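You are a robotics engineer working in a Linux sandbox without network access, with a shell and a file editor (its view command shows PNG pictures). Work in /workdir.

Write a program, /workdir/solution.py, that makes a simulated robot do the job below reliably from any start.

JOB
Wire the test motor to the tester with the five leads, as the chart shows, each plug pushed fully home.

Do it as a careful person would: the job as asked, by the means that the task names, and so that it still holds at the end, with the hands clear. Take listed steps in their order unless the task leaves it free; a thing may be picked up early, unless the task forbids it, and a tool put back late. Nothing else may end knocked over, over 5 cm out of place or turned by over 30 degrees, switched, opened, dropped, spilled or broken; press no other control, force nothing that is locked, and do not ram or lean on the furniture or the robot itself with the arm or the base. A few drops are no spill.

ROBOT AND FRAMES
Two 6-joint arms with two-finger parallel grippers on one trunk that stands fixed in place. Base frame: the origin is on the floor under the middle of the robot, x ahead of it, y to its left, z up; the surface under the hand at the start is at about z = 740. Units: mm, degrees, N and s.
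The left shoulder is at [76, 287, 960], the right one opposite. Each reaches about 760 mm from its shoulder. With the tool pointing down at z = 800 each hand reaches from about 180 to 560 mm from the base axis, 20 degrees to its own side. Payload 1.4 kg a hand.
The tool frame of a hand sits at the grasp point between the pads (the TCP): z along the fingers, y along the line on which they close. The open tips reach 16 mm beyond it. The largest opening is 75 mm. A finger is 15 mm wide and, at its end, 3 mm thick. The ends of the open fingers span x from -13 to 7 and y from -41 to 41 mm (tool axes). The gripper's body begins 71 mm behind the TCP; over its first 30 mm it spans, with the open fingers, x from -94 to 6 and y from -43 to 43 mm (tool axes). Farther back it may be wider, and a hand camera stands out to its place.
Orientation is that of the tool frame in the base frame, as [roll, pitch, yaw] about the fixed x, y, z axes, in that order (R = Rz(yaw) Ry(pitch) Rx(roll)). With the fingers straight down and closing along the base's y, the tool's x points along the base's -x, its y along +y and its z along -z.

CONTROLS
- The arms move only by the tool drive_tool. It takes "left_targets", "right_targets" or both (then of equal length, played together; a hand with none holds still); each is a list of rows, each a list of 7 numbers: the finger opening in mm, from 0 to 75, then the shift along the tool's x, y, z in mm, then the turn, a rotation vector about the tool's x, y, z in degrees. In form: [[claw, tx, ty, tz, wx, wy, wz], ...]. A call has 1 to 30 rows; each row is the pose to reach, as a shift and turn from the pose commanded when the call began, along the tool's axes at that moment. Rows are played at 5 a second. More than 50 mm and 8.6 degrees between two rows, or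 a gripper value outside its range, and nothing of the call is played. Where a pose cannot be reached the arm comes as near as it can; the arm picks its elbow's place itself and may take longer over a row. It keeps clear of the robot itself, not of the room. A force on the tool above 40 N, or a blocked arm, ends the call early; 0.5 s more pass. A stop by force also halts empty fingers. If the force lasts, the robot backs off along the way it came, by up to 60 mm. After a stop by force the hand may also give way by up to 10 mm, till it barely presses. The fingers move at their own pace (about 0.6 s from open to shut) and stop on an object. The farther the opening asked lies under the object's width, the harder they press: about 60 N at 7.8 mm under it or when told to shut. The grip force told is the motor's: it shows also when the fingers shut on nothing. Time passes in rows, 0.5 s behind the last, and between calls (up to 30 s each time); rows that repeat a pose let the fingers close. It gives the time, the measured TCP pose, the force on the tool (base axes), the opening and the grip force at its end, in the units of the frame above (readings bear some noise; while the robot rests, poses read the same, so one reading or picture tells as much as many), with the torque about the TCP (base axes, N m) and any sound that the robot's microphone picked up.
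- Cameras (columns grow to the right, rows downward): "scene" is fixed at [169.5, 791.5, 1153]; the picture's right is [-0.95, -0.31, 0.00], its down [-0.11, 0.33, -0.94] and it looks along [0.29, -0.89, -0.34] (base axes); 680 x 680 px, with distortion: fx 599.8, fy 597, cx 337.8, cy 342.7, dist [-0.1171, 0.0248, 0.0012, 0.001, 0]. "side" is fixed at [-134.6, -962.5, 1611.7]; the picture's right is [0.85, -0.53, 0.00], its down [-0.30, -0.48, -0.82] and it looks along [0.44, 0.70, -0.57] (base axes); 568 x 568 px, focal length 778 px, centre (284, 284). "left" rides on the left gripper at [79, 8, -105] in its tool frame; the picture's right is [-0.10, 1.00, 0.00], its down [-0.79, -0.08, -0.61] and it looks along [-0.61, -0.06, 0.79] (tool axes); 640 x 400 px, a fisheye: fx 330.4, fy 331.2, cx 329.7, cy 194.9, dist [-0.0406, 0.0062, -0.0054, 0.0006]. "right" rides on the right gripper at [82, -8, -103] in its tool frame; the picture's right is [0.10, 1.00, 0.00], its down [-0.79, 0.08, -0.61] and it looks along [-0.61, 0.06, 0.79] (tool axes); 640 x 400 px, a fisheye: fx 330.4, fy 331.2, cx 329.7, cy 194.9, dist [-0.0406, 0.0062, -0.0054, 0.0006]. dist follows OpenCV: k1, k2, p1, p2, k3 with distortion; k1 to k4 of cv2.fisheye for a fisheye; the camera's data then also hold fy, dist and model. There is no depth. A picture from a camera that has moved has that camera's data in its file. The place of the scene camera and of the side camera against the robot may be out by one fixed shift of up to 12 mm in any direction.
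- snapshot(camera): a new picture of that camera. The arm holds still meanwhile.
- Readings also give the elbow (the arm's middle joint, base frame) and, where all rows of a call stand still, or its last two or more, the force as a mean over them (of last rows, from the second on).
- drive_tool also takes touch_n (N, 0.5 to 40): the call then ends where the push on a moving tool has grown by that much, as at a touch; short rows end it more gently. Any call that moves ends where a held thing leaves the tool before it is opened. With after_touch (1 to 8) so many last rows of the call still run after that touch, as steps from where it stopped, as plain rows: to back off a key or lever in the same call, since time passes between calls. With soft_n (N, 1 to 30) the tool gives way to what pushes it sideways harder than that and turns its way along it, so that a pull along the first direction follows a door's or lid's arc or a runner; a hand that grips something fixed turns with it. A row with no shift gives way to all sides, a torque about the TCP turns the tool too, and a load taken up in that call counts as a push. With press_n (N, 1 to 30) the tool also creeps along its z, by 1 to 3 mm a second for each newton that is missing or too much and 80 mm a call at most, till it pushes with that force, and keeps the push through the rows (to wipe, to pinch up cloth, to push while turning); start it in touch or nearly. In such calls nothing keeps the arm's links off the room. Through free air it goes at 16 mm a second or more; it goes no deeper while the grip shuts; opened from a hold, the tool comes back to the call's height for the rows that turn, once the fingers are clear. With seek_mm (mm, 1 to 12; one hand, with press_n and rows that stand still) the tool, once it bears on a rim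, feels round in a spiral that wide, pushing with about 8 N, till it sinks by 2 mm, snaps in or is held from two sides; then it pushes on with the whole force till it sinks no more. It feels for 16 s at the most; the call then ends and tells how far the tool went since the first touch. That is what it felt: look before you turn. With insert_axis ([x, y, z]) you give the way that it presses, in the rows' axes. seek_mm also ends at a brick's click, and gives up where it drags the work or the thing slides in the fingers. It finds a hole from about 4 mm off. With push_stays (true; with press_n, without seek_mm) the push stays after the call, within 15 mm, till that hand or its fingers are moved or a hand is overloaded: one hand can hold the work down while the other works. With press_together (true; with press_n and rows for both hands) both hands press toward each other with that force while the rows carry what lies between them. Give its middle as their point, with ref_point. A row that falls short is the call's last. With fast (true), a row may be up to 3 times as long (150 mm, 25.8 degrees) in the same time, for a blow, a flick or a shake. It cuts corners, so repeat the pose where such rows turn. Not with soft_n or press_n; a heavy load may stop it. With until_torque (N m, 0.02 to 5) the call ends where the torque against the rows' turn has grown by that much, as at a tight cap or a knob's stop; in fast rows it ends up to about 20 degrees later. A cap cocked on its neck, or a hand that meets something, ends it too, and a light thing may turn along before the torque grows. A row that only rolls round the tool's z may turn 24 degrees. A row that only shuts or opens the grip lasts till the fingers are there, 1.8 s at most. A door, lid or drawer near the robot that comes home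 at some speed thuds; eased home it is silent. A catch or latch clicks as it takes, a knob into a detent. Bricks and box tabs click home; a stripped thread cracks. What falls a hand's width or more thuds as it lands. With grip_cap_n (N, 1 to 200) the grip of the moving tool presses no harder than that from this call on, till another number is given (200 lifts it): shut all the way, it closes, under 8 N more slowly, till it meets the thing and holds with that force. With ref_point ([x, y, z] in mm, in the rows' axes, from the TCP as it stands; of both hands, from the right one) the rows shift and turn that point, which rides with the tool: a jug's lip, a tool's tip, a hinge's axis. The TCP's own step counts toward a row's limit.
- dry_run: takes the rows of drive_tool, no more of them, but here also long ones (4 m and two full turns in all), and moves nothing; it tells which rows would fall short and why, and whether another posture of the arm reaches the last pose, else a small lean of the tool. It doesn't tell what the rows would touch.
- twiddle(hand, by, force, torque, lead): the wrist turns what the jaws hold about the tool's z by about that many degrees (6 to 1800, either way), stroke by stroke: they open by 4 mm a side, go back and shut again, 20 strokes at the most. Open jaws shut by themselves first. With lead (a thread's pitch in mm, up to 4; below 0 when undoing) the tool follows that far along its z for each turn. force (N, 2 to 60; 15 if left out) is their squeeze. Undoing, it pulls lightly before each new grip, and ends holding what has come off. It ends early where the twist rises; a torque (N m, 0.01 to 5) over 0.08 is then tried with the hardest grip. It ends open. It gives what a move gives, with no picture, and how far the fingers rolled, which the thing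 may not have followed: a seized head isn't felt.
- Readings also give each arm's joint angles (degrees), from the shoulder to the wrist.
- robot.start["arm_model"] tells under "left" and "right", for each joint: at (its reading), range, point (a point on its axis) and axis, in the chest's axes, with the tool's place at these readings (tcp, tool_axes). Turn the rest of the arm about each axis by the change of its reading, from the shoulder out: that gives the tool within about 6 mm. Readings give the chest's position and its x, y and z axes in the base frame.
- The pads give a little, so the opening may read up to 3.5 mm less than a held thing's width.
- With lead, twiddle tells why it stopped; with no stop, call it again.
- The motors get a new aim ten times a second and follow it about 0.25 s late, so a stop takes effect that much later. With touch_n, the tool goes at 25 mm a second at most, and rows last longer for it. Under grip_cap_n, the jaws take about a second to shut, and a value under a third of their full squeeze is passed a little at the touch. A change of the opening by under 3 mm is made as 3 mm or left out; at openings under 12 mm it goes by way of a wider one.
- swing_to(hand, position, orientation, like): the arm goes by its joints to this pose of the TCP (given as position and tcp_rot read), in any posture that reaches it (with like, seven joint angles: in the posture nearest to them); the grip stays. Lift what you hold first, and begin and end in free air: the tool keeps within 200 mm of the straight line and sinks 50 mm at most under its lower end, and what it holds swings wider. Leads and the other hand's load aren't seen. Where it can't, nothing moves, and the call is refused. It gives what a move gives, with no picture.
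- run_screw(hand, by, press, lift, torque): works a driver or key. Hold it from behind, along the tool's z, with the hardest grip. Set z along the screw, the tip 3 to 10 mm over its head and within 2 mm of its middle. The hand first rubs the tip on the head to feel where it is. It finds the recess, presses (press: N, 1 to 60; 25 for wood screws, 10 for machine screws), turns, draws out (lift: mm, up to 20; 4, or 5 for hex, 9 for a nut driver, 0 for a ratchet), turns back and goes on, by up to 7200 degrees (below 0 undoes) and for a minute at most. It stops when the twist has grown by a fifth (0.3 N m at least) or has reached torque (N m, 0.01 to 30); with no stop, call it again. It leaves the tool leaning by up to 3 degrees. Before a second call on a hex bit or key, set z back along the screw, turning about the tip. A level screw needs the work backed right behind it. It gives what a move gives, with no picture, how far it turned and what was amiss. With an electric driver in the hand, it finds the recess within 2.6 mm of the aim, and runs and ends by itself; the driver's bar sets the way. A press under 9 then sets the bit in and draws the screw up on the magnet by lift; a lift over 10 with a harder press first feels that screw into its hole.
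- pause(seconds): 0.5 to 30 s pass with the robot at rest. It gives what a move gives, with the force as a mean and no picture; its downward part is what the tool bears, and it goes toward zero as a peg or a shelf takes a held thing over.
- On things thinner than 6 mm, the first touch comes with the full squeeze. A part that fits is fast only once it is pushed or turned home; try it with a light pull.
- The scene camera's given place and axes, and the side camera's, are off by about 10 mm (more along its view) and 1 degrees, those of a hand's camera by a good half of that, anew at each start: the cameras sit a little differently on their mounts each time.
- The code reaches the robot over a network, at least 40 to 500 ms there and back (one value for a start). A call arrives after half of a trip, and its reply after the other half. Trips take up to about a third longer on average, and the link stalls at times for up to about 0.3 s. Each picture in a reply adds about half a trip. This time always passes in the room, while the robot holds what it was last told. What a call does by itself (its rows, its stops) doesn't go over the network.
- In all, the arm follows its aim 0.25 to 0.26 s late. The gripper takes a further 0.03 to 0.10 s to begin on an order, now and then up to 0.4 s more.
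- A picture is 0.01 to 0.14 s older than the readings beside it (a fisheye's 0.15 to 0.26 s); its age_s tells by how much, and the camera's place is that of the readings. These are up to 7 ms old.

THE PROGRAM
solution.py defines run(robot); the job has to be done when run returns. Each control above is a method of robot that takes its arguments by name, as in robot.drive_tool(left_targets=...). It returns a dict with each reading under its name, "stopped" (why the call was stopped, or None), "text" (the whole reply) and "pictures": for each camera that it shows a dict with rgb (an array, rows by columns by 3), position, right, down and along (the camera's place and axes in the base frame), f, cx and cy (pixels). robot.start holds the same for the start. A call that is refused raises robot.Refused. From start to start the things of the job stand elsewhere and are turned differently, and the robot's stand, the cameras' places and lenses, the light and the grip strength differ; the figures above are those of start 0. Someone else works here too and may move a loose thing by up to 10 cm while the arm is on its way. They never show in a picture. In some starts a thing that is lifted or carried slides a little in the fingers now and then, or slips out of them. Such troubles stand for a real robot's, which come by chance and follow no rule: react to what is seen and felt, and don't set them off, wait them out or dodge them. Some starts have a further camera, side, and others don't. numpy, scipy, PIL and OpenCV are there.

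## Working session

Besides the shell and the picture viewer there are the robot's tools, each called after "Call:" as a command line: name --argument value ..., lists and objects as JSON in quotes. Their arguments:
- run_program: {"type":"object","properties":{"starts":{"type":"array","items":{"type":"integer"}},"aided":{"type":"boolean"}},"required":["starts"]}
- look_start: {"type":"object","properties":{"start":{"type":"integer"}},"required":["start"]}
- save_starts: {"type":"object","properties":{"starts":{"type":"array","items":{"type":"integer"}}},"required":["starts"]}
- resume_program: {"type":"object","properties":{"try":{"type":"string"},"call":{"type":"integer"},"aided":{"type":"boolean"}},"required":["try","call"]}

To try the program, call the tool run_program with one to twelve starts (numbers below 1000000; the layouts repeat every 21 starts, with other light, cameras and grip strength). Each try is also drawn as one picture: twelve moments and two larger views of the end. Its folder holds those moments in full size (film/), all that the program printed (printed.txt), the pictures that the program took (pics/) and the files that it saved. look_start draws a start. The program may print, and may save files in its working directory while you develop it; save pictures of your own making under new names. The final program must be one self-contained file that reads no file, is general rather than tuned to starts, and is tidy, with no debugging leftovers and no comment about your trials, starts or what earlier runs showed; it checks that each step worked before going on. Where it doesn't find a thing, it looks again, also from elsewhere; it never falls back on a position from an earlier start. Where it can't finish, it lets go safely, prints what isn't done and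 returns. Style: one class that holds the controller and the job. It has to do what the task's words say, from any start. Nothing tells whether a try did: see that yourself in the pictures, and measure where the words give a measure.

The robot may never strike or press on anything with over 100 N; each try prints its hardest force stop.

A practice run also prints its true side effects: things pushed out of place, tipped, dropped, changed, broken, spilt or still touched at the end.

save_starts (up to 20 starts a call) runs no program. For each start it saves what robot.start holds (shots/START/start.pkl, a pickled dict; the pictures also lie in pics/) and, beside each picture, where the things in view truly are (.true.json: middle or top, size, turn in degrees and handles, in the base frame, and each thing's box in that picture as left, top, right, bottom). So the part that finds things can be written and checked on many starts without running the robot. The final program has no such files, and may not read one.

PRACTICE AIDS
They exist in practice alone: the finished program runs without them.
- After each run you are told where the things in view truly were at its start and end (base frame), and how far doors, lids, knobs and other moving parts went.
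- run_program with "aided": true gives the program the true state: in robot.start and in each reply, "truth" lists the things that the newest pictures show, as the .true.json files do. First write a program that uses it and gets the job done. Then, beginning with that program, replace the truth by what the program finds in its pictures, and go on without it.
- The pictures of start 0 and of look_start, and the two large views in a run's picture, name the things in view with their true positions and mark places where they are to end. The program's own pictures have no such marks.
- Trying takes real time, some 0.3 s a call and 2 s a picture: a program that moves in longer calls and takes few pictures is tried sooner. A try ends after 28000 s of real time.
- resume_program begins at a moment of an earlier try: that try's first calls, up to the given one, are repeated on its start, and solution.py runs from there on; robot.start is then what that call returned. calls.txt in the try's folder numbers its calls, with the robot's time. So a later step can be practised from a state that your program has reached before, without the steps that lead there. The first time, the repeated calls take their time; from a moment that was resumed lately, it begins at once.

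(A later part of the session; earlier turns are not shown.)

Call:
run_program --starts '[0,2,13]' --aided true

```text
start 0: the program ran to its end; ended at 19 s after 15 calls; force stops 0; side effects: none; picture: runs/007_start0/film.png
truly, at the start (base frame, mm): brown lead middle [423.0, -13.0, 742.0]; brown plug middle [426.0, 261.0, 746.0], turned -20.0 degrees; brown plug middle [421.0, -287.0, 746.0], turned -18.0 degrees; blue lead middle [363.0, -181.0, 743.0]; blue plug middle [283.0, 81.0, 747.0], turned -167.0 degrees; blue plug middle [429.0, -448.0, 746.0], turned 7.0 degrees; green lead middle [480.0, -40.0, 742.0]; green plug middle [472.0, 234.0, 746.0], turned -4.0 degrees; green plug middle [488.0, -314.0, 746.0], turned -166.0 degrees; red lead middle [315.0, 57.0, 742.0]; red plug middle [316.0, 330.0, 746.0], turned -149.0 degrees; red plug middle [322.0, -215.0, 746.0], turned 2.0 degrees; yellow lead middle [402.0, 74.0, 743.0]; yellow plug middle [409.0, 346.0, 746.0], turned -158.0 degrees; yellow plug middle [456.0, -189.0, 747.0], turned 122.0 degrees
truly, at the end (base frame, mm): brown lead middle [423.0, -13.0, 742.0]; brown plug middle [426.0, 261.0, 746.0], turned -20.0 degrees; brown plug middle [421.0, -287.0, 746.0], turned -18.0 degrees; blue lead middle [363.0, -181.0, 743.0]; blue plug middle [283.0, 81.0, 747.0], turned -167.0 degrees; blue plug middle [429.0, -448.0, 746.0], turned 7.0 degrees; green lead middle [480.0, -40.0, 742.0]; green plug middle [472.0, 234.0, 746.0], turned -4.0 degrees; green plug middle [488.0, -314.0, 746.0], turned -166.0 degrees; red lead middle [315.0, 57.0, 742.0]; red plug middle [316.0, 330.0, 746.0], turned -149.0 degrees; red plug middle [322.0, -215.0, 746.0],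 turned 2.0 degrees; yellow lead middle [402.0, 74.0, 743.0]; yellow plug middle [409.0, 346.0, 746.0], turned -158.0 degrees; yellow plug middle [456.0, -189.0, 747.0], turned 122.0 degrees
right ['t0', 't1', 't2', 't3', 't4', 'm0', 'm1', 'm2', 'm3', 'm4']
cost 24.0 cpu 0.5 {'left': array([ 0.4, -0.6, -0. ,  2.9,  2.2,  3. ]), 'right': array([-0.8, -0.1, -0.3,  3.7, -1.9, -1.6])} [(array([520.1,  84.8, 785. ]), np.float64(-0.2)), (array([ 518.7, -187.5,  785. ]), np.float64(-0.2))]
   left ['t1', 't2', 't3', 't4', 'm0', 'm1', 'm2', 'm3', 'm4']
   right ['t0', 't1', 't2', 't3', 't4', 'm0', 'm1', 'm2', 'm3', 'm4']
cost 28.6 cpu 0.6 {'left': array([ 0.6, -0.6,  0.1,  2.7,  2.4,  3.2]), 'right': array([-0.9, -0.1, -0.2,  3.4, -2. , -1.8])} [(array([519.9,  84.4, 785. ]), np.float64(-0.1)), (array([ 518.9, -187.9,  785. ]), np.float64(-0.1))]
left brown 1.00 0.82 [415.4 256.3 746.5] 89 err [-10.5  -2.7   0.5]
left brown 0.96 0.95 [ 410.2 -284.7  746.4] -90 err [-10.8   0.3   0.4]
left brown 0.72 0.42 [217.5 -78.2 746.5] 1 err [-201.5  208.8    0.5]
left brown 0.64 0.25 [ 228.3 -243.6  746.6] 25 err [-190.9   44.3    0.6]
left brown 0.61 0.07 [ 170.8 -170.6  746.5] -93 err [-250.3  114.4    0.5]
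left brown 0.59 0.43 [ 225.  -157.1  746.5] -19 err [-194.1  129.2    0.5]
left brown 0.50 0.17 [ 167.7 -270.5  746.6] 120 err [-254.3   18.3    0.6]
left red 1.00 0.90 [305.9 326.9 746.5] 90 err [-10.1  -1.1   0.5]
left red 0.90 0.97 [ 311.3 -212.4  746.4] -86 err [-10.6   0.6   0.4]
left yellow 0.97 0.87 [398.2 343.  746.4] 86 err [-10.6  -1.    0.4]
left yellow 0.93 0.93 [ 443.3 -186.7  746.5] -61 err [-11.8   0.5  -0.5]
left yellow 0.73 0.37 [ 417.8 -134.8  746.5] -71 err [-37.6  52.3  -0.5]
left yellow 0.69 0.27 [398.  -56.5 746.5] 106 err [-58.5 134.4  -0.5]
left yellow 0.69 0.38 [376.1 -13.5 746.5] 111 err [-80.6 177.4  -0.5]
left yellow 0.67 0.40 [ 410.  -106.6  746.5] 100 err [-46.4  84.4  -0.5]
left yellow 0.63 0.32 [365.3  39.9 746.5] -87 err [-90.6 226.9  -0.5]
left yellow 0.58 0.28 [387.3 295.5 746.5] -102 err [-22.2 -52.4   0.5]
left yellow 0.57 0.77 [ 440.3 -181.4  746.7] 118 err [-16.6   9.4  -0.3]
left yellow 0.55 0.30 [239.9 -80.7 746.5] 95 err [-216.3  110.3   -0.5]
left green 1.00 0.80 [ 478.1 -311.9  746.5] -85 err [-9.7  0.1  0.5]
left green 0.98 0.85 [462.2 229.1 746.5] 91 err [-9.9 -2.9  0.5]
left blue 0.98 0.75 [275.1  73.6 746.5] 114 err [-8.7 -5.5 -0.5]
right red 0.93 0.78 [ 310.9 -209.9  746.4] -85 err [-11.    3.1   0.4]
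right green 0.89 0.55 [ 475.  -296.1  746.5] -78 err [-12.6  15.9   0.5]
right blue 1.00 0.88 [274.9  77.2 746.5] 113 err [-8.9 -1.9 -0.5]
right blue 1.00 0.90 [ 417.3 -445.3  746.4] -76 err [-11.2   0.8   0.4]

start 2: the program ran to its end; ended at 13 s after 15 calls; force stops 0; side effects: none; picture: runs/007_start2/film.png
truly, at the start (base frame, mm): brown lead middle [378.0, -31.0, 742.0]; brown plug middle [352.0, 242.0, 746.0], turned -19.0 degrees; brown plug middle [403.0, -304.0, 746.0], turned -32.0 degrees; blue lead middle [192.0, -171.0, 742.0]; blue plug middle [179.0, 103.0, 746.0], turned -9.0 degrees; blue plug middle [205.0, -445.0, 746.0], turned -148.0 degrees; green lead middle [364.0, -182.0, 742.0]; green plug middle [353.0, 92.0, 746.0], turned -6.0 degrees; green plug middle [375.0, -456.0, 746.0], turned -160.0 degrees; red lead middle [250.0, -74.0, 743.0]; red plug middle [258.0, 199.0, 746.0], turned -178.0 degrees; red plug middle [201.0, -338.0, 750.0], turned -37.0 degrees; yellow lead middle [264.0, -164.0, 743.0]; yellow plug middle [288.0, 107.0, 746.0], turned -7.0 degrees; yellow plug middle [246.0, -435.0, 746.0], turned -19.0 degrees
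truly, at the end (base frame, mm): brown lead middle [378.0, -31.0, 742.0]; brown plug middle [352.0, 242.0, 746.0], turned -19.0 degrees; brown plug middle [403.0, -304.0, 746.0], turned -32.0 degrees; blue lead middle [192.0, -171.0, 742.0]; blue plug middle [205.0, -445.0, 746.0], turned -148.0 degrees; green lead middle [364.0, -182.0, 742.0]; green plug middle [353.0, 92.0, 746.0], turned -6.0 degrees; green plug middle [375.0, -456.0, 746.0], turned -160.0 degrees; red lead middle [250.0, -74.0, 743.0]; red plug middle [258.0, 199.0, 746.0], turned -178.0 degrees; red plug middle [201.0, -338.0, 750.0], turned -37.0 degrees; yellow lead middle [264.0, -164.0, 743.0]; yellow plug middle [288.0, 107.0, 746.0], turned -7.0 degrees; yellow plug middle [246.0, -435.0, 746.0], turned -19.0 degrees
1', 'm2', 'm3']
cost 8.7 cpu 0.2 {'left': array([-1. , -0. , -0. , -0.9,  1.2,  1.5]), 'right': array([-0.1, -0.6, -0.3, -1.5, -0.9,  1. ])} [(array([441.5, -12.2, 785. ]), np.float64(0.3)), (array([ 442.4, -284.8,  785. ]), np.float64(0.3))]
   left ['t0', 't1', 't2', 't3', 't4', 'm0', 'm1', 'm2']
   right ['m0', 'm1', 'm2', 'm3']
cost 18.0 cpu 0.4 {'left': array([-0.8, -0.2,  0.1, -0.6,  1.2,  2.1]), 'right': array([-0.3, -0.5, -0.9, -0.6, -1.3,  0.9])} [(array([439.2, -11.7, 785. ]), np.float64(0.4)), (array([ 440.1, -284.5,  785. ]), np.float64(0.3))]
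   left ['t1', 't2', 't3', 't4', 'm0', 'm1', 'm2', 'm3']
   right ['t2', 't3', 't4', 'm0', 'm1', 'm3']
cost 27.5 cpu 0.5 {'left': array([-0.4, -0.2,  0.2, -0.8,  1.6,  2.5]), 'right': array([-0.6, -0.5, -0.9, -0.9, -1.6,  0.5])} [(array([438.6, -12. , 785. ]), np.float64(0.6)), (array([ 440.7, -284.6,  785. ]), np.float64(0.5))]
left brown 0.94 0.87 [ 414.3 -297.7  746.5] -84 err [11.6  4.3  0.5]
left brown 0.91 0.88 [358.5 240.5 746.5] 98 err [6.2 0.4 0.5]
left brown 0.59 0.45 [ 255.9 -219.3  746.4] 89 err [-147.1   86.7    0.4]
left red 1.00 0.92 [264.6 196.9 746.4] 91 err [ 6.6 -0.1  0.4]
left red 0.98 0.85 [ 215.  -338.6  746.5] -112 err [13.3 -2.4 -3.5]
left yellow 0.97 0.83 [295.2 105.3 746.5] 87 err [7.3 0.3 0.5]
left yellow 0.71 0.27 [ 253.4 -183.4  746.5] 83 err [  7.7 253.6   0.5]
left yellow 0.67 0.28 [290.7 -41.1 746.4] -85 err [   2.8 -150.1    0.4]
left yellow 0.66 0.33 [295.9 -25.6 746.5] -77 err [   8.3 -134.5    0.5]
left yellow 0.65 0.30 [ 258.2 -164.1  746.5] -112 err [ 11.5 269.1   0.5]
left yellow 0.64 0.33 [288.  -98.5 746.5] 78 err [   0.4 -203.6    0.5]
left yellow 0.62 0.35 [ 274.6 -144.9  746.5] -111 err [ -14.2 -253.8    0.5]
left yellow 0.61 0.25 [295.2  85.4 746.5] -88 err [  7.3 -23.6   0.5]
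left yellow 0.59 0.30 [281.9  25.8 746.5] 90 err [ -6.1 -79.2   0.5]
left yellow 0.51 0.32 [282.7  43.2 746.5] -97 err [ -5.5 -65.8   0.5]
left green 0.99 0.82 [360.9  89.6 746.5] 88 err [ 8.  -0.4  0.5]
left blue 0.83 0.98 [ 217.6 -441.9  746.4] -86 err [12.8  1.1  0.4]
right brown 0.50 0.30 [ 181.5 -676.8  746.5] -179 err [-223.5 -372.9    0.5]
right red 1.00 0.78 [ 213.5 -330.6  746.5] -115 err [11.6  5.6 -3.5]
right yellow 0.52 0.55 [ 516.4 -698.5  746.5] 129 err [ 269.1 -262.     0.5]
right green 1.00 0.85 [ 386.7 -452.3  746.5] -88 err [11.8  1.7  0.5]
right green 1.00 0.87 [360.9  89.6 746.4] 88 err [ 8.  -0.4  0.4]
right blue 1.00 0.90 [ 214.6 -441.4  746.5] -87 err [9.7 1.6 0.5]

start 13: the program ran to its end; ended at 13 s after 15 calls; force stops 0; side effects: none; picture: runs/007_start13/film.png
truly, at the start (base frame, mm): brown lead middle [497.0, -62.0, 743.0]; brown plug middle [490.0, 211.0, 746.0], turned -1.0 degrees; brown plug middle [494.0, -334.0, 746.0], turned 179.0 degrees; blue lead middle [282.0, -73.0, 742.0]; blue plug middle [279.0, 201.0, 746.0], turned -10.0 degrees; blue plug middle [284.0, -347.0, 746.0], turned -167.0 degrees; green lead middle [487.0, 34.0, 742.0]; green plug middle [547.0, 299.0, 746.0], turned -18.0 degrees; green plug middle [472.0, -230.0, 746.0], turned 11.0 degrees; red lead middle [365.0, -137.0, 743.0]; red plug middle [308.0, 121.0, 746.0], turned 30.0 degrees; red plug middle [387.0, -404.0, 746.0], turned -168.0 degrees; yellow lead middle [364.0, 13.0, 743.0]; yellow plug middle [329.0, 282.0, 746.0], turned -173.0 degrees; yellow plug middle [390.0, -257.0, 746.0], turned 1.0 degrees
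truly, at the end (base frame, mm): brown lead middle [497.0, -62.0, 743.0]; brown plug middle [490.0, 211.0, 746.0], turned -1.0 degrees; brown plug middle [494.0, -334.0, 746.0], turned 179.0 degrees; blue lead middle [282.0, -73.0, 742.0]; blue plug middle [279.0, 201.0, 746.0], turned -10.0 degrees; blue plug middle [284.0, -347.0, 746.0], turned -167.0 degrees; green lead middle [487.0, 34.0, 742.0]; green plug middle [547.0, 299.0, 746.0], turned -18.0 degrees; green plug middle [472.0, -230.0, 746.0], turned 11.0 degrees; red lead middle [365.0, -137.0, 743.0]; red plug middle [308.0, 121.0, 746.0], turned 30.0 degrees; red plug middle [387.0, -404.0, 746.0], turned -168.0 degrees; yellow lead middle [364.0, 13.0, 743.0]; yellow plug middle [329.0, 282.0, 746.0], turned -173.0 degrees; yellow plug middle [390.0, -257.0, 746.0], turned 1.0 degrees
-1.1, -0.1]), 'right': array([ 0.5, -0.2,  0. ,  2.7,  1.7, -1.9])} [(array([521.9,  81.9, 785. ]), np.float64(-0.2)), (array([ 520.7, -190.2,  785. ]), np.float64(-0.2))]
   left ['t0', 't1', 't2', 't3', 't4', 'm0', 'm1', 'm2', 'm3', 'm4']
   right ['t0', 't1', 't2', 't3', 't4', 'm0', 'm1', 'm2', 'm3']
cost 18.3 cpu 0.4 {'left': array([-0.1, -0.2, -0.1,  2.2, -1.2, -0.2]), 'right': array([ 0.4, -0.3,  0.1,  2.6,  1.6, -1.9])} [(array([522. ,  81.3, 785. ]), np.float64(-0.2)), (array([ 520.6, -190.9,  785. ]), np.float64(-0.3))]
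left brown 0.98 0.85 [482.2 204.3 746.5] 90 err [-7.8 -4.7  0.5]
left brown 0.75 0.40 [ 227.4 -156.5  746.5] -3 err [-264.6  177.4    0.5]
left brown 0.74 0.37 [ 226.6 -252.   746.5] 9 err [-265.4   82.3    0.5]
left brown 0.62 0.27 [224.  -75.8 746.5] -1 err [-268.   258.2    0.5]
left brown 0.53 0.07 [ 164.8 -239.4  746.5] 151 err [-330.9   95.5    0.5]
left brown 0.50 0.18 [ 180.9 -295.9  746.4] 46 err [-311.7   39.6    0.4]
left brown 0.48 0.30 [ 164.7 -336.1  746.4] -153 err [-331.1   -3.     0.4]
left red 0.99 0.73 [302.9 112.  746.5] 118 err [-6.  -7.3  0.5]
left yellow 0.97 0.92 [ 380.3 -257.   746.5] -89 err [-9.6 -2.   0.5]
left yellow 0.95 0.83 [321.8 276.4 746.5] 96 err [-7.4 -3.6  0.5]
left yellow 0.75 0.40 [ 371.1 -105.1  746.5] 107 err [-19.5 153.8   0.5]
left yellow 0.73 0.43 [348.7 -11.1 746.5] 89 err [-41.3 247.9   0.5]
left yellow 0.70 0.35 [ 381.6 -126.9  746.5] 94 err [ -8.6 132.1   0.5]
left yellow 0.67 0.32 [357.4 116.3 746.5] 93 err [  28.3 -163.7    0.5]
left yellow 0.67 0.75 [ 379.9 -249.7  746.7] 90 err [-10.1   9.3   0.7]
left yellow 0.66 0.37 [ 381.6 -169.   746.5] 84 err [-8.2 90.   0.5]
left yellow 0.65 0.38 [354.8 -67.6 746.5] -67 err [-34.5 187.5   0.5]
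left yellow 0.63 0.28 [359.9  62.4 746.5] -90 err [  30.9 -221.6    0.5]
left green 0.99 0.85 [ 461.9 -229.6  746.4] -71 err [-9.4 -1.5  0.4]
left green 0.99 0.78 [539.5 292.1 746.5] 78 err [-7.  -4.9  0.5]
left blue 1.00 0.90 [271.4 194.4 746.5] 90 err [-7.7 -4.6  0.5]
left blue 0.92 0.97 [ 274.7 -346.2  746.5] -90 err [-9.3 -1.2  0.5]
right red 0.99 0.88 [ 376.2 -403.6  746.4] -83 err [-10.5  -1.6   0.4]
right red 0.94 0.82 [302.3 114.5 746.4] 118 err [-6.6 -4.7  0.4]
right yellow 0.47 0.43 [ 503.1 -621.9  746.6] -150 err [ 111.4 -365.8    0.6]
right green 1.00 0.90 [ 462.7 -229.5  746.5] -71 err [-8.7 -1.4  0.5]
right blue 1.00 0.95 [271.2 193.9 746.4] 91 err [-7.8 -5.1  0.4]
right blue 0.79 0.45 [ 274.  -346.5  746.5] -90 err [-10.   -1.5   0.5]
```

```bash
cd /workdir; for d in $(ls -d runs/* | tail -3); do echo $d; cat $d/printed.txt; done
```

```text
runs/007_start0
0.7446808510638298 [ 74.    2.5 -99.6]
0.6595744680851063 [  76.9   -3.9 -110.7]
tester [519.6  61.8 788.1]
motor [ 538.1 -183.2  808. ]
cost 0.8 cpu 0.1 {'left': array([-0.1,  0.1,  0.1,  0.2,  0.5, -0.3]), 'right': array([ 0.1,  1. ,  1.2,  0.7, -0. , -0.3])} [(array([522.9,  66.4, 785. ]), np.float64(-2.7)), (array([ 525.9, -190.4,  785. ]), np.float64(-1.6))]
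   left ['t0', 't1', 't2', 't3', 't4']
   right ['t0', 't1', 't2', 't3', 't4', 'm0', 'm1', 'm2', 'm3', 'm4']
cost 7.0 cpu 0.2 {'left': array([-0.1, -0.1,  0.4,  1. ,  2.3,  1.7]), 'right': array([ 0.1,  0.6,  0.9,  1.3, -0.5, -0.9])} [(array([528.1,  85.8, 785. ]), np.float64(-0.9)), (array([ 523.1, -186.7,  785. ]), np.float64(-0.9))]
   left ['t0', 't1', 't2', 't3', 't4', 'm0', 'm1', 'm2', 'm3', 'm4']
   right ['t0', 't1', 't2', 't3', 't4', 'm0', 'm1', 'm2', 'm3', 'm4']
cost 12.9 cpu 0.3 {'left': array([ 0.5, -0.6,  0.5,  2.1,  2.6,  2.6]), 'right': array([-0.5, -0.1,  0.2,  3.1, -1.4, -1.3])} [(array([522.2,  84.4, 785. ]), np.float64(-0.5)), (array([ 519.8, -187.7,  785. ]), np.float64(-0.4))]
   left ['t0', 't1', 't2', 't3', 't4', 'm0', 'm1', 'm2', 'm3']
   right ['t0', 't1', 't2', 't3', 't4', 'm0', 'm1', 'm2', 'm3', 'm4']
cost 24.0 cpu 0.5 {'left': array([ 0.4, -0.6, -0. ,  2.9,  2.2,  3. ]), 'right': array([-0.8, -0.1, -0.3,  3.7, -1.9, -1.6])} [(array([520.1,  84.8, 785. ]), np.float64(-0.2)), (array([ 518.7, -187.5,  785. ]), np.float64(-0.2))]
   left ['t1', 't2', 't3', 't4', 'm0', 'm1', 'm2', 'm3', 'm4']
   right ['t0', 't1', 't2', 't3', 't4', 'm0', 'm1', 'm2', 'm3', 'm4']
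cost 28.6 cpu 0.6 {'left': array([ 0.6, -0.6,  0.1,  2.7,  2.4,  3.2]), 'right': array([-0.9, -0.1, -0.2,  3.4, -2. , -1.8])} [(array([519.9,  84.4, 785. ]), np.float64(-0.1)), (array([ 518.9, -187.9,  785. ]), np.float64(-0.1))]
left brown 1.00 0.82 [415.4 256.3 746.5] 89 err [-10.5  -2.7   0.5]
left brown 0.96 0.95 [ 410.2 -284.7  746.4] -90 err [-10.8   0.3   0.4]
left brown 0.72 0.42 [217.5 -78.2 746.5] 1 err [-201.5  208.8    0.5]
left brown 0.64 0.25 [ 228.3 -243.6  746.6] 25 err [-190.9   44.3    0.6]
left brown 0.61 0.07 [ 170.8 -170.6  746.5] -93 err [-250.3  114.4    0.5]
left brown 0.59 0.43 [ 225.  -157.1  746.5] -19 err [-194.1  129.2    0.5]
left brown 0.50 0.17 [ 167.7 -270.5  746.6] 120 err [-254.3   18.3    0.6]
left red 1.00 0.90 [305.9 326.9 746.5] 90 err [-10.1  -1.1   0.5]
left red 0.90 0.97 [ 311.3 -212.4  746.4] -86 err [-10.6   0.6   0.4]
left yellow 0.97 0.87 [398.2 343.  746.4] 86 err [-10.6  -1.    0.4]
left yellow 0.93 0.93 [ 443.3 -186.7  746.5] -61 err [-11.8   0.5  -0.5]
left yellow 0.73 0.37 [ 417.8 -134.8  746.5] -71 err [-37.6  52.3  -0.5]
left yellow 0.69 0.27 [398.  -56.5 746.5] 106 err [-58.5 134.4  -0.5]
left yellow 0.69 0.38 [376.1 -13.5 746.5] 111 err [-80.6 177.4  -0.5]
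left yellow 0.67 0.40 [ 410.  -106.6  746.5] 100 err [-46.4  84.4  -0.5]
left yellow 0.63 0.32 [365.3  39.9 746.5] -87 err [-90.6 226.9  -0.5]
left yellow 0.58 0.28 [387.3 295.5 746.5] -102 err [-22.2 -52.4   0.5]
left yellow 0.57 0.77 [ 440.3 -181.4  746.7] 118 err [-16.6   9.4  -0.3]
left yellow 0.55 0.30 [239.9 -80.7 746.5] 95 err [-216.3  110.3   -0.5]
left green 1.00 0.80 [ 478.1 -311.9  746.5] -85 err [-9.7  0.1  0.5]
left green 0.98 0.85 [462.2 229.1 746.5] 91 err [-9.9 -2.9  0.5]
left blue 0.98 0.75 [275.1  73.6 746.5] 114 err [-8.7 -5.5 -0.5]
right red 0.93 0.78 [ 310.9 -209.9  746.4] -85 err [-11.    3.1   0.4]
right green 0.89 0.55 [ 475.  -296.1  746.5] -78 err [-12.6  15.9   0.5]
right blue 1.00 0.88 [274.9  77.2 746.5] 113 err [-8.9 -1.9 -0.5]
right blue 1.00 0.90 [ 417.3 -445.3  746.4] -76 err [-11.2   0.8   0.4]
runs/007_start13
0.8085106382978723 [  87.5    8.1 -115. ]
0.6702127659574468 [ 72.7  -4.5 -98.8]
tester [534.2  78.7 799. ]
motor [ 531.3 -174.6  796. ]
cost 1.1 cpu 0.1 {'left': array([ 0. ,  0.6,  0.7,  0.3, -0.4,  0.1]), 'right': array([ 0.2,  0.6,  0.5,  0.6,  0.6, -0.9])} [(array([528.3,  82.3, 785. ]), np.float64(-0.0)), (array([ 522.8, -181.5,  785. ]), np.float64(-4.8))]
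   left ['t0', 't1', 't2', 't3', 't4']
   right ['t0', 't1', 't2', 't3', 't4', 'm0', 'm1', 'm2', 'm3', 'm4']
cost 4.4 cpu 0.1 {'left': array([ 0.2,  0. ,  0.6,  1. , -0.6, -0.2]), 'right': array([ 0.7, -0.1,  0.7,  1.5,  2.1, -2. ])} [(array([524.3,  82. , 785. ]), np.float64(-0.2)), (array([ 522.8, -190.3,  785. ]), np.float64(-0.2))]
   left ['t0', 't1', 't2', 't3', 't4', 'm0', 'm1', 'm2', 'm3', 'm4']
   right ['t0', 't1', 't2', 't3', 't4', 'm0', 'm1', 'm2', 'm3', 'm4']
cost 7.3 cpu 0.2 {'left': array([-0. , -0.2,  0.3,  1.7, -1. , -0.2]), 'right': array([ 0.6, -0.4,  0.6,  2.1,  2.1, -1.9])} [(array([522.4,  81.3, 785. ]), np.float64(-0.2)), (array([ 521.1, -190.7,  785. ]), np.float64(-0.2))]
   left ['t0', 't1', 't2', 't3', 't4', 'm0', 'm1', 'm2', 'm3', 'm4']
   right ['t0', 't1', 't2', 't3', 't4', 'm0', 'm1', 'm2', 'm3', 'm4']
cost 11.8 cpu 0.4 {'left': array([-0.1, -0.3,  0.2,  1.9, -1.1, -0.1]), 'right': array([ 0.5, -0.2,  0. ,  2.7,  1.7, -1.9])} [(array([521.9,  81.9, 785. ]), np.float64(-0.2)), (array([ 520.7, -190.2,  785. ]), np.float64(-0.2))]
   left ['t0', 't1', 't2', 't3', 't4', 'm0', 'm1', 'm2', 'm3', 'm4']
   right ['t0', 't1', 't2', 't3', 't4', 'm0', 'm1', 'm2', 'm3']
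cost 18.3 cpu 0.4 {'left': array([-0.1, -0.2, -0.1,  2.2, -1.2, -0.2]), 'right': array([ 0.4, -0.3,  0.1,  2.6,  1.6, -1.9])} [(array([522. ,  81.3, 785. ]), np.float64(-0.2)), (array([ 520.6, -190.9,  785. ]), np.float64(-0.3))]
left brown 0.98 0.85 [482.2 204.3 746.5] 90 err [-7.8 -4.7  0.5]
left brown 0.75 0.40 [ 227.4 -156.5  746.5] -3 err [-264.6  177.4    0.5]
left brown 0.74 0.37 [ 226.6 -252.   746.5] 9 err [-265.4   82.3    0.5]
left brown 0.62 0.27 [224.  -75.8 746.5] -1 err [-268.   258.2    0.5]
left brown 0.53 0.07 [ 164.8 -239.4  746.5] 151 err [-330.9   95.5    0.5]
left brown 0.50 0.18 [ 180.9 -295.9  746.4] 46 err [-311.7   39.6    0.4]
left brown 0.48 0.30 [ 164.7 -336.1  746.4] -153 err [-331.1   -3.     0.4]
left red 0.99 0.73 [302.9 112.  746.5] 118 err [-6.  -7.3  0.5]
left yellow 0.97 0.92 [ 380.3 -257.   746.5] -89 err [-9.6 -2.   0.5]
left yellow 0.95 0.83 [321.8 276.4 746.5] 96 err [-7.4 -3.6  0.5]
left yellow 0.75 0.40 [ 371.1 -105.1  746.5] 107 err [-19.5 153.8   0.5]
left yellow 0.73 0.43 [348.7 -11.1 746.5] 89 err [-41.3 247.9   0.5]
left yellow 0.70 0.35 [ 381.6 -126.9  746.5] 94 err [ -8.6 132.1   0.5]
left yellow 0.67 0.32 [357.4 116.3 746.5] 93 err [  28.3 -163.7    0.5]
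left yellow 0.67 0.75 [ 379.9 -249.7  746.7] 90 err [-10.1   9.3   0.7]
left yellow 0.66 0.37 [ 381.6 -169.   746.5] 84 err [-8.2 90.   0.5]
left yellow 0.65 0.38 [354.8 -67.6 746.5] -67 err [-34.5 187.5   0.5]
left yellow 0.63 0.28 [359.9  62.4 746.5] -90 err [  30.9 -221.6    0.5]
left green 0.99 0.85 [ 461.9 -229.6  746.4] -71 err [-9.4 -1.5  0.4]
left green 0.99 0.78 [539.5 292.1 746.5] 78 err [-7.  -4.9  0.5]
left blue 1.00 0.90 [271.4 194.4 746.5] 90 err [-7.7 -4.6  0.5]
left blue 0.92 0.97 [ 274.7 -346.2  746.5] -90 err [-9.3 -1.2  0.5]
right red 0.99 0.88 [ 376.2 -403.6  746.4] -83 err [-10.5  -1.6   0.4]
right red 0.94 0.82 [302.3 114.5 746.4] 118 err [-6.6 -4.7  0.4]
right yellow 0.47 0.43 [ 503.1 -621.9  746.6] -150 err [ 111.4 -365.8    0.6]
right green 1.00 0.90 [ 462.7 -229.5  746.5] -71 err [-8.7 -1.4  0.5]
right blue 1.00 0.95 [271.2 193.9 746.4] 91 err [-7.8 -5.1  0.4]
right blue 0.79 0.45 [ 274.  -346.5  746.5] -90 err [-10.   -1.5   0.5]
runs/007_start2
0.7553191489361702 [  85.     8.5 -104.8]
0.7127659574468085 [  83.3   -9.6 -102.7]
tester [419.3 -13.5 780.2]
motor [ 435.2 -296.   780.6]
cost 0.7 cpu 0.1 {'left': array([-0.1, -0.4, -0.3, -0.4, -0.3,  0.5]), 'right': array([-0.1, -0.4, -0.4, -0.4, -0.5,  0.6])} [(array([429.9, -23.7, 785. ]), np.float64(-2.0)), (array([ 437.8, -288.7,  785. ]), np.float64(1.6))]
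   left ['t0', 't1', 't2', 't3', 't4']
   right ['t0', 't1', 't2', 't3', 't4', 'm0', 'm1', 'm2', 'm3']
cost 2.8 cpu 0.2 {'left': array([-0.9,  0. , -0.4, -0.3,  0.6,  1.3]), 'right': array([-0.3, -1. , -0.3, -0.5, -1. ,  1. ])} [(array([440. , -14.5, 785. ]), np.float64(-0.1)), (array([ 439.7, -286.6,  785. ]), np.float64(0.0))]
   left ['t0', 't1', 't2', 't3', 't4', 'm0', 'm1', 'm2', 'm3']
   right ['t0', 't1', 't2', 't3', 't4', 'm0', 'm1', 'm2', 'm3']
cost 8.7 cpu 0.2 {'left': array([-1. , -0. , -0. , -0.9,  1.2,  1.5]), 'right': array([-0.1, -0.6, -0.3, -1.5, -0.9,  1. ])} [(array([441.5, -12.2, 785. ]), np.float64(0.3)), (array([ 442.4, -284.8,  785. ]), np.float64(0.3))]
   left ['t0', 't1', 't2', 't3', 't4', 'm0', 'm1', 'm2']
   right ['m0', 'm1', 'm2', 'm3']
cost 18.0 cpu 0.4 {'left': array([-0.8, -0.2,  0.1, -0.6,  1.2,  2.1]), 'right': array([-0.3, -0.5, -0.9, -0.6, -1.3,  0.9])} [(array([439.2, -11.7, 785. ]), np.float64(0.4)), (array([ 440.1, -284.5,  785. ]), np.float64(0.3))]
   left ['t1', 't2', 't3', 't4', 'm0', 'm1', 'm2', 'm3']
   right ['t2', 't3', 't4', 'm0', 'm1', 'm3']
cost 27.5 cpu 0.5 {'left': array([-0.4, -0.2,  0.2, -0.8,  1.6,  2.5]), 'right': array([-0.6, -0.5, -0.9, -0.9, -1.6,  0.5])} [(array([438.6, -12. , 785. ]), np.float64(0.6)), (array([ 440.7, -284.6,  785. ]), np.float64(0.5))]
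left brown 0.94 0.87 [ 414.3 -297.7  746.5] -84 err [11.6  4.3  0.5]
left brown 0.91 0.88 [358.5 240.5 746.5] 98 err [6.2 0.4 0.5]
left brown 0.59 0.45 [ 255.9 -219.3  746.4] 89 err [-147.1   86.7    0.4]
left red 1.00 0.92 [264.6 196.9 746.4] 91 err [ 6.6 -0.1  0.4]
left red 0.98 0.85 [ 215.  -338.6  746.5] -112 err [13.3 -2.4 -3.5]
left yellow 0.97 0.83 [295.2 105.3 746.5] 87 err [7.3 0.3 0.5]
left yellow 0.71 0.27 [ 253.4 -183.4  746.5] 83 err [  7.7 253.6   0.5]
left yellow 0.67 0.28 [290.7 -41.1 746.4] -85 err [   2.8 -150.1    0.4]
left yellow 0.66 0.33 [295.9 -25.6 746.5] -77 err [   8.3 -134.5    0.5]
left yellow 0.65 0.30 [ 258.2 -164.1  746.5] -112 err [ 11.5 269.1   0.5]
left yellow 0.64 0.33 [288.  -98.5 746.5] 78 err [   0.4 -203.6    0.5]
left yellow 0.62 0.35 [ 274.6 -144.9  746.5] -111 err [ -14.2 -253.8    0.5]
left yellow 0.61 0.25 [295.2  85.4 746.5] -88 err [  7.3 -23.6   0.5]
left yellow 0.59 0.30 [281.9  25.8 746.5] 90 err [ -6.1 -79.2   0.5]
left yellow 0.51 0.32 [282.7  43.2 746.5] -97 err [ -5.5 -65.8   0.5]
left green 0.99 0.82 [360.9  89.6 746.5] 88 err [ 8.  -0.4  0.5]
left blue 0.83 0.98 [ 217.6 -441.9  746.4] -86 err [12.8  1.1  0.4]
right brown 0.50 0.30 [ 181.5 -676.8  746.5] -179 err [-223.5 -372.9    0.5]
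right red 1.00 0.78 [ 213.5 -330.6  746.5] -115 err [11.6  5.6 -3.5]
right yellow 0.52 0.55 [ 516.4 -698.5  746.5] 129 err [ 269.1 -262.     0.5]
right green 1.00 0.85 [ 386.7 -452.3  746.5] -88 err [11.8  1.7  0.5]
right green 1.00 0.87 [360.9  89.6 746.4] 88 err [ 8.  -0.4  0.4]
right blue 1.00 0.90 [ 214.6 -441.4  746.5] -87 err [9.7 1.6 0.5]
```

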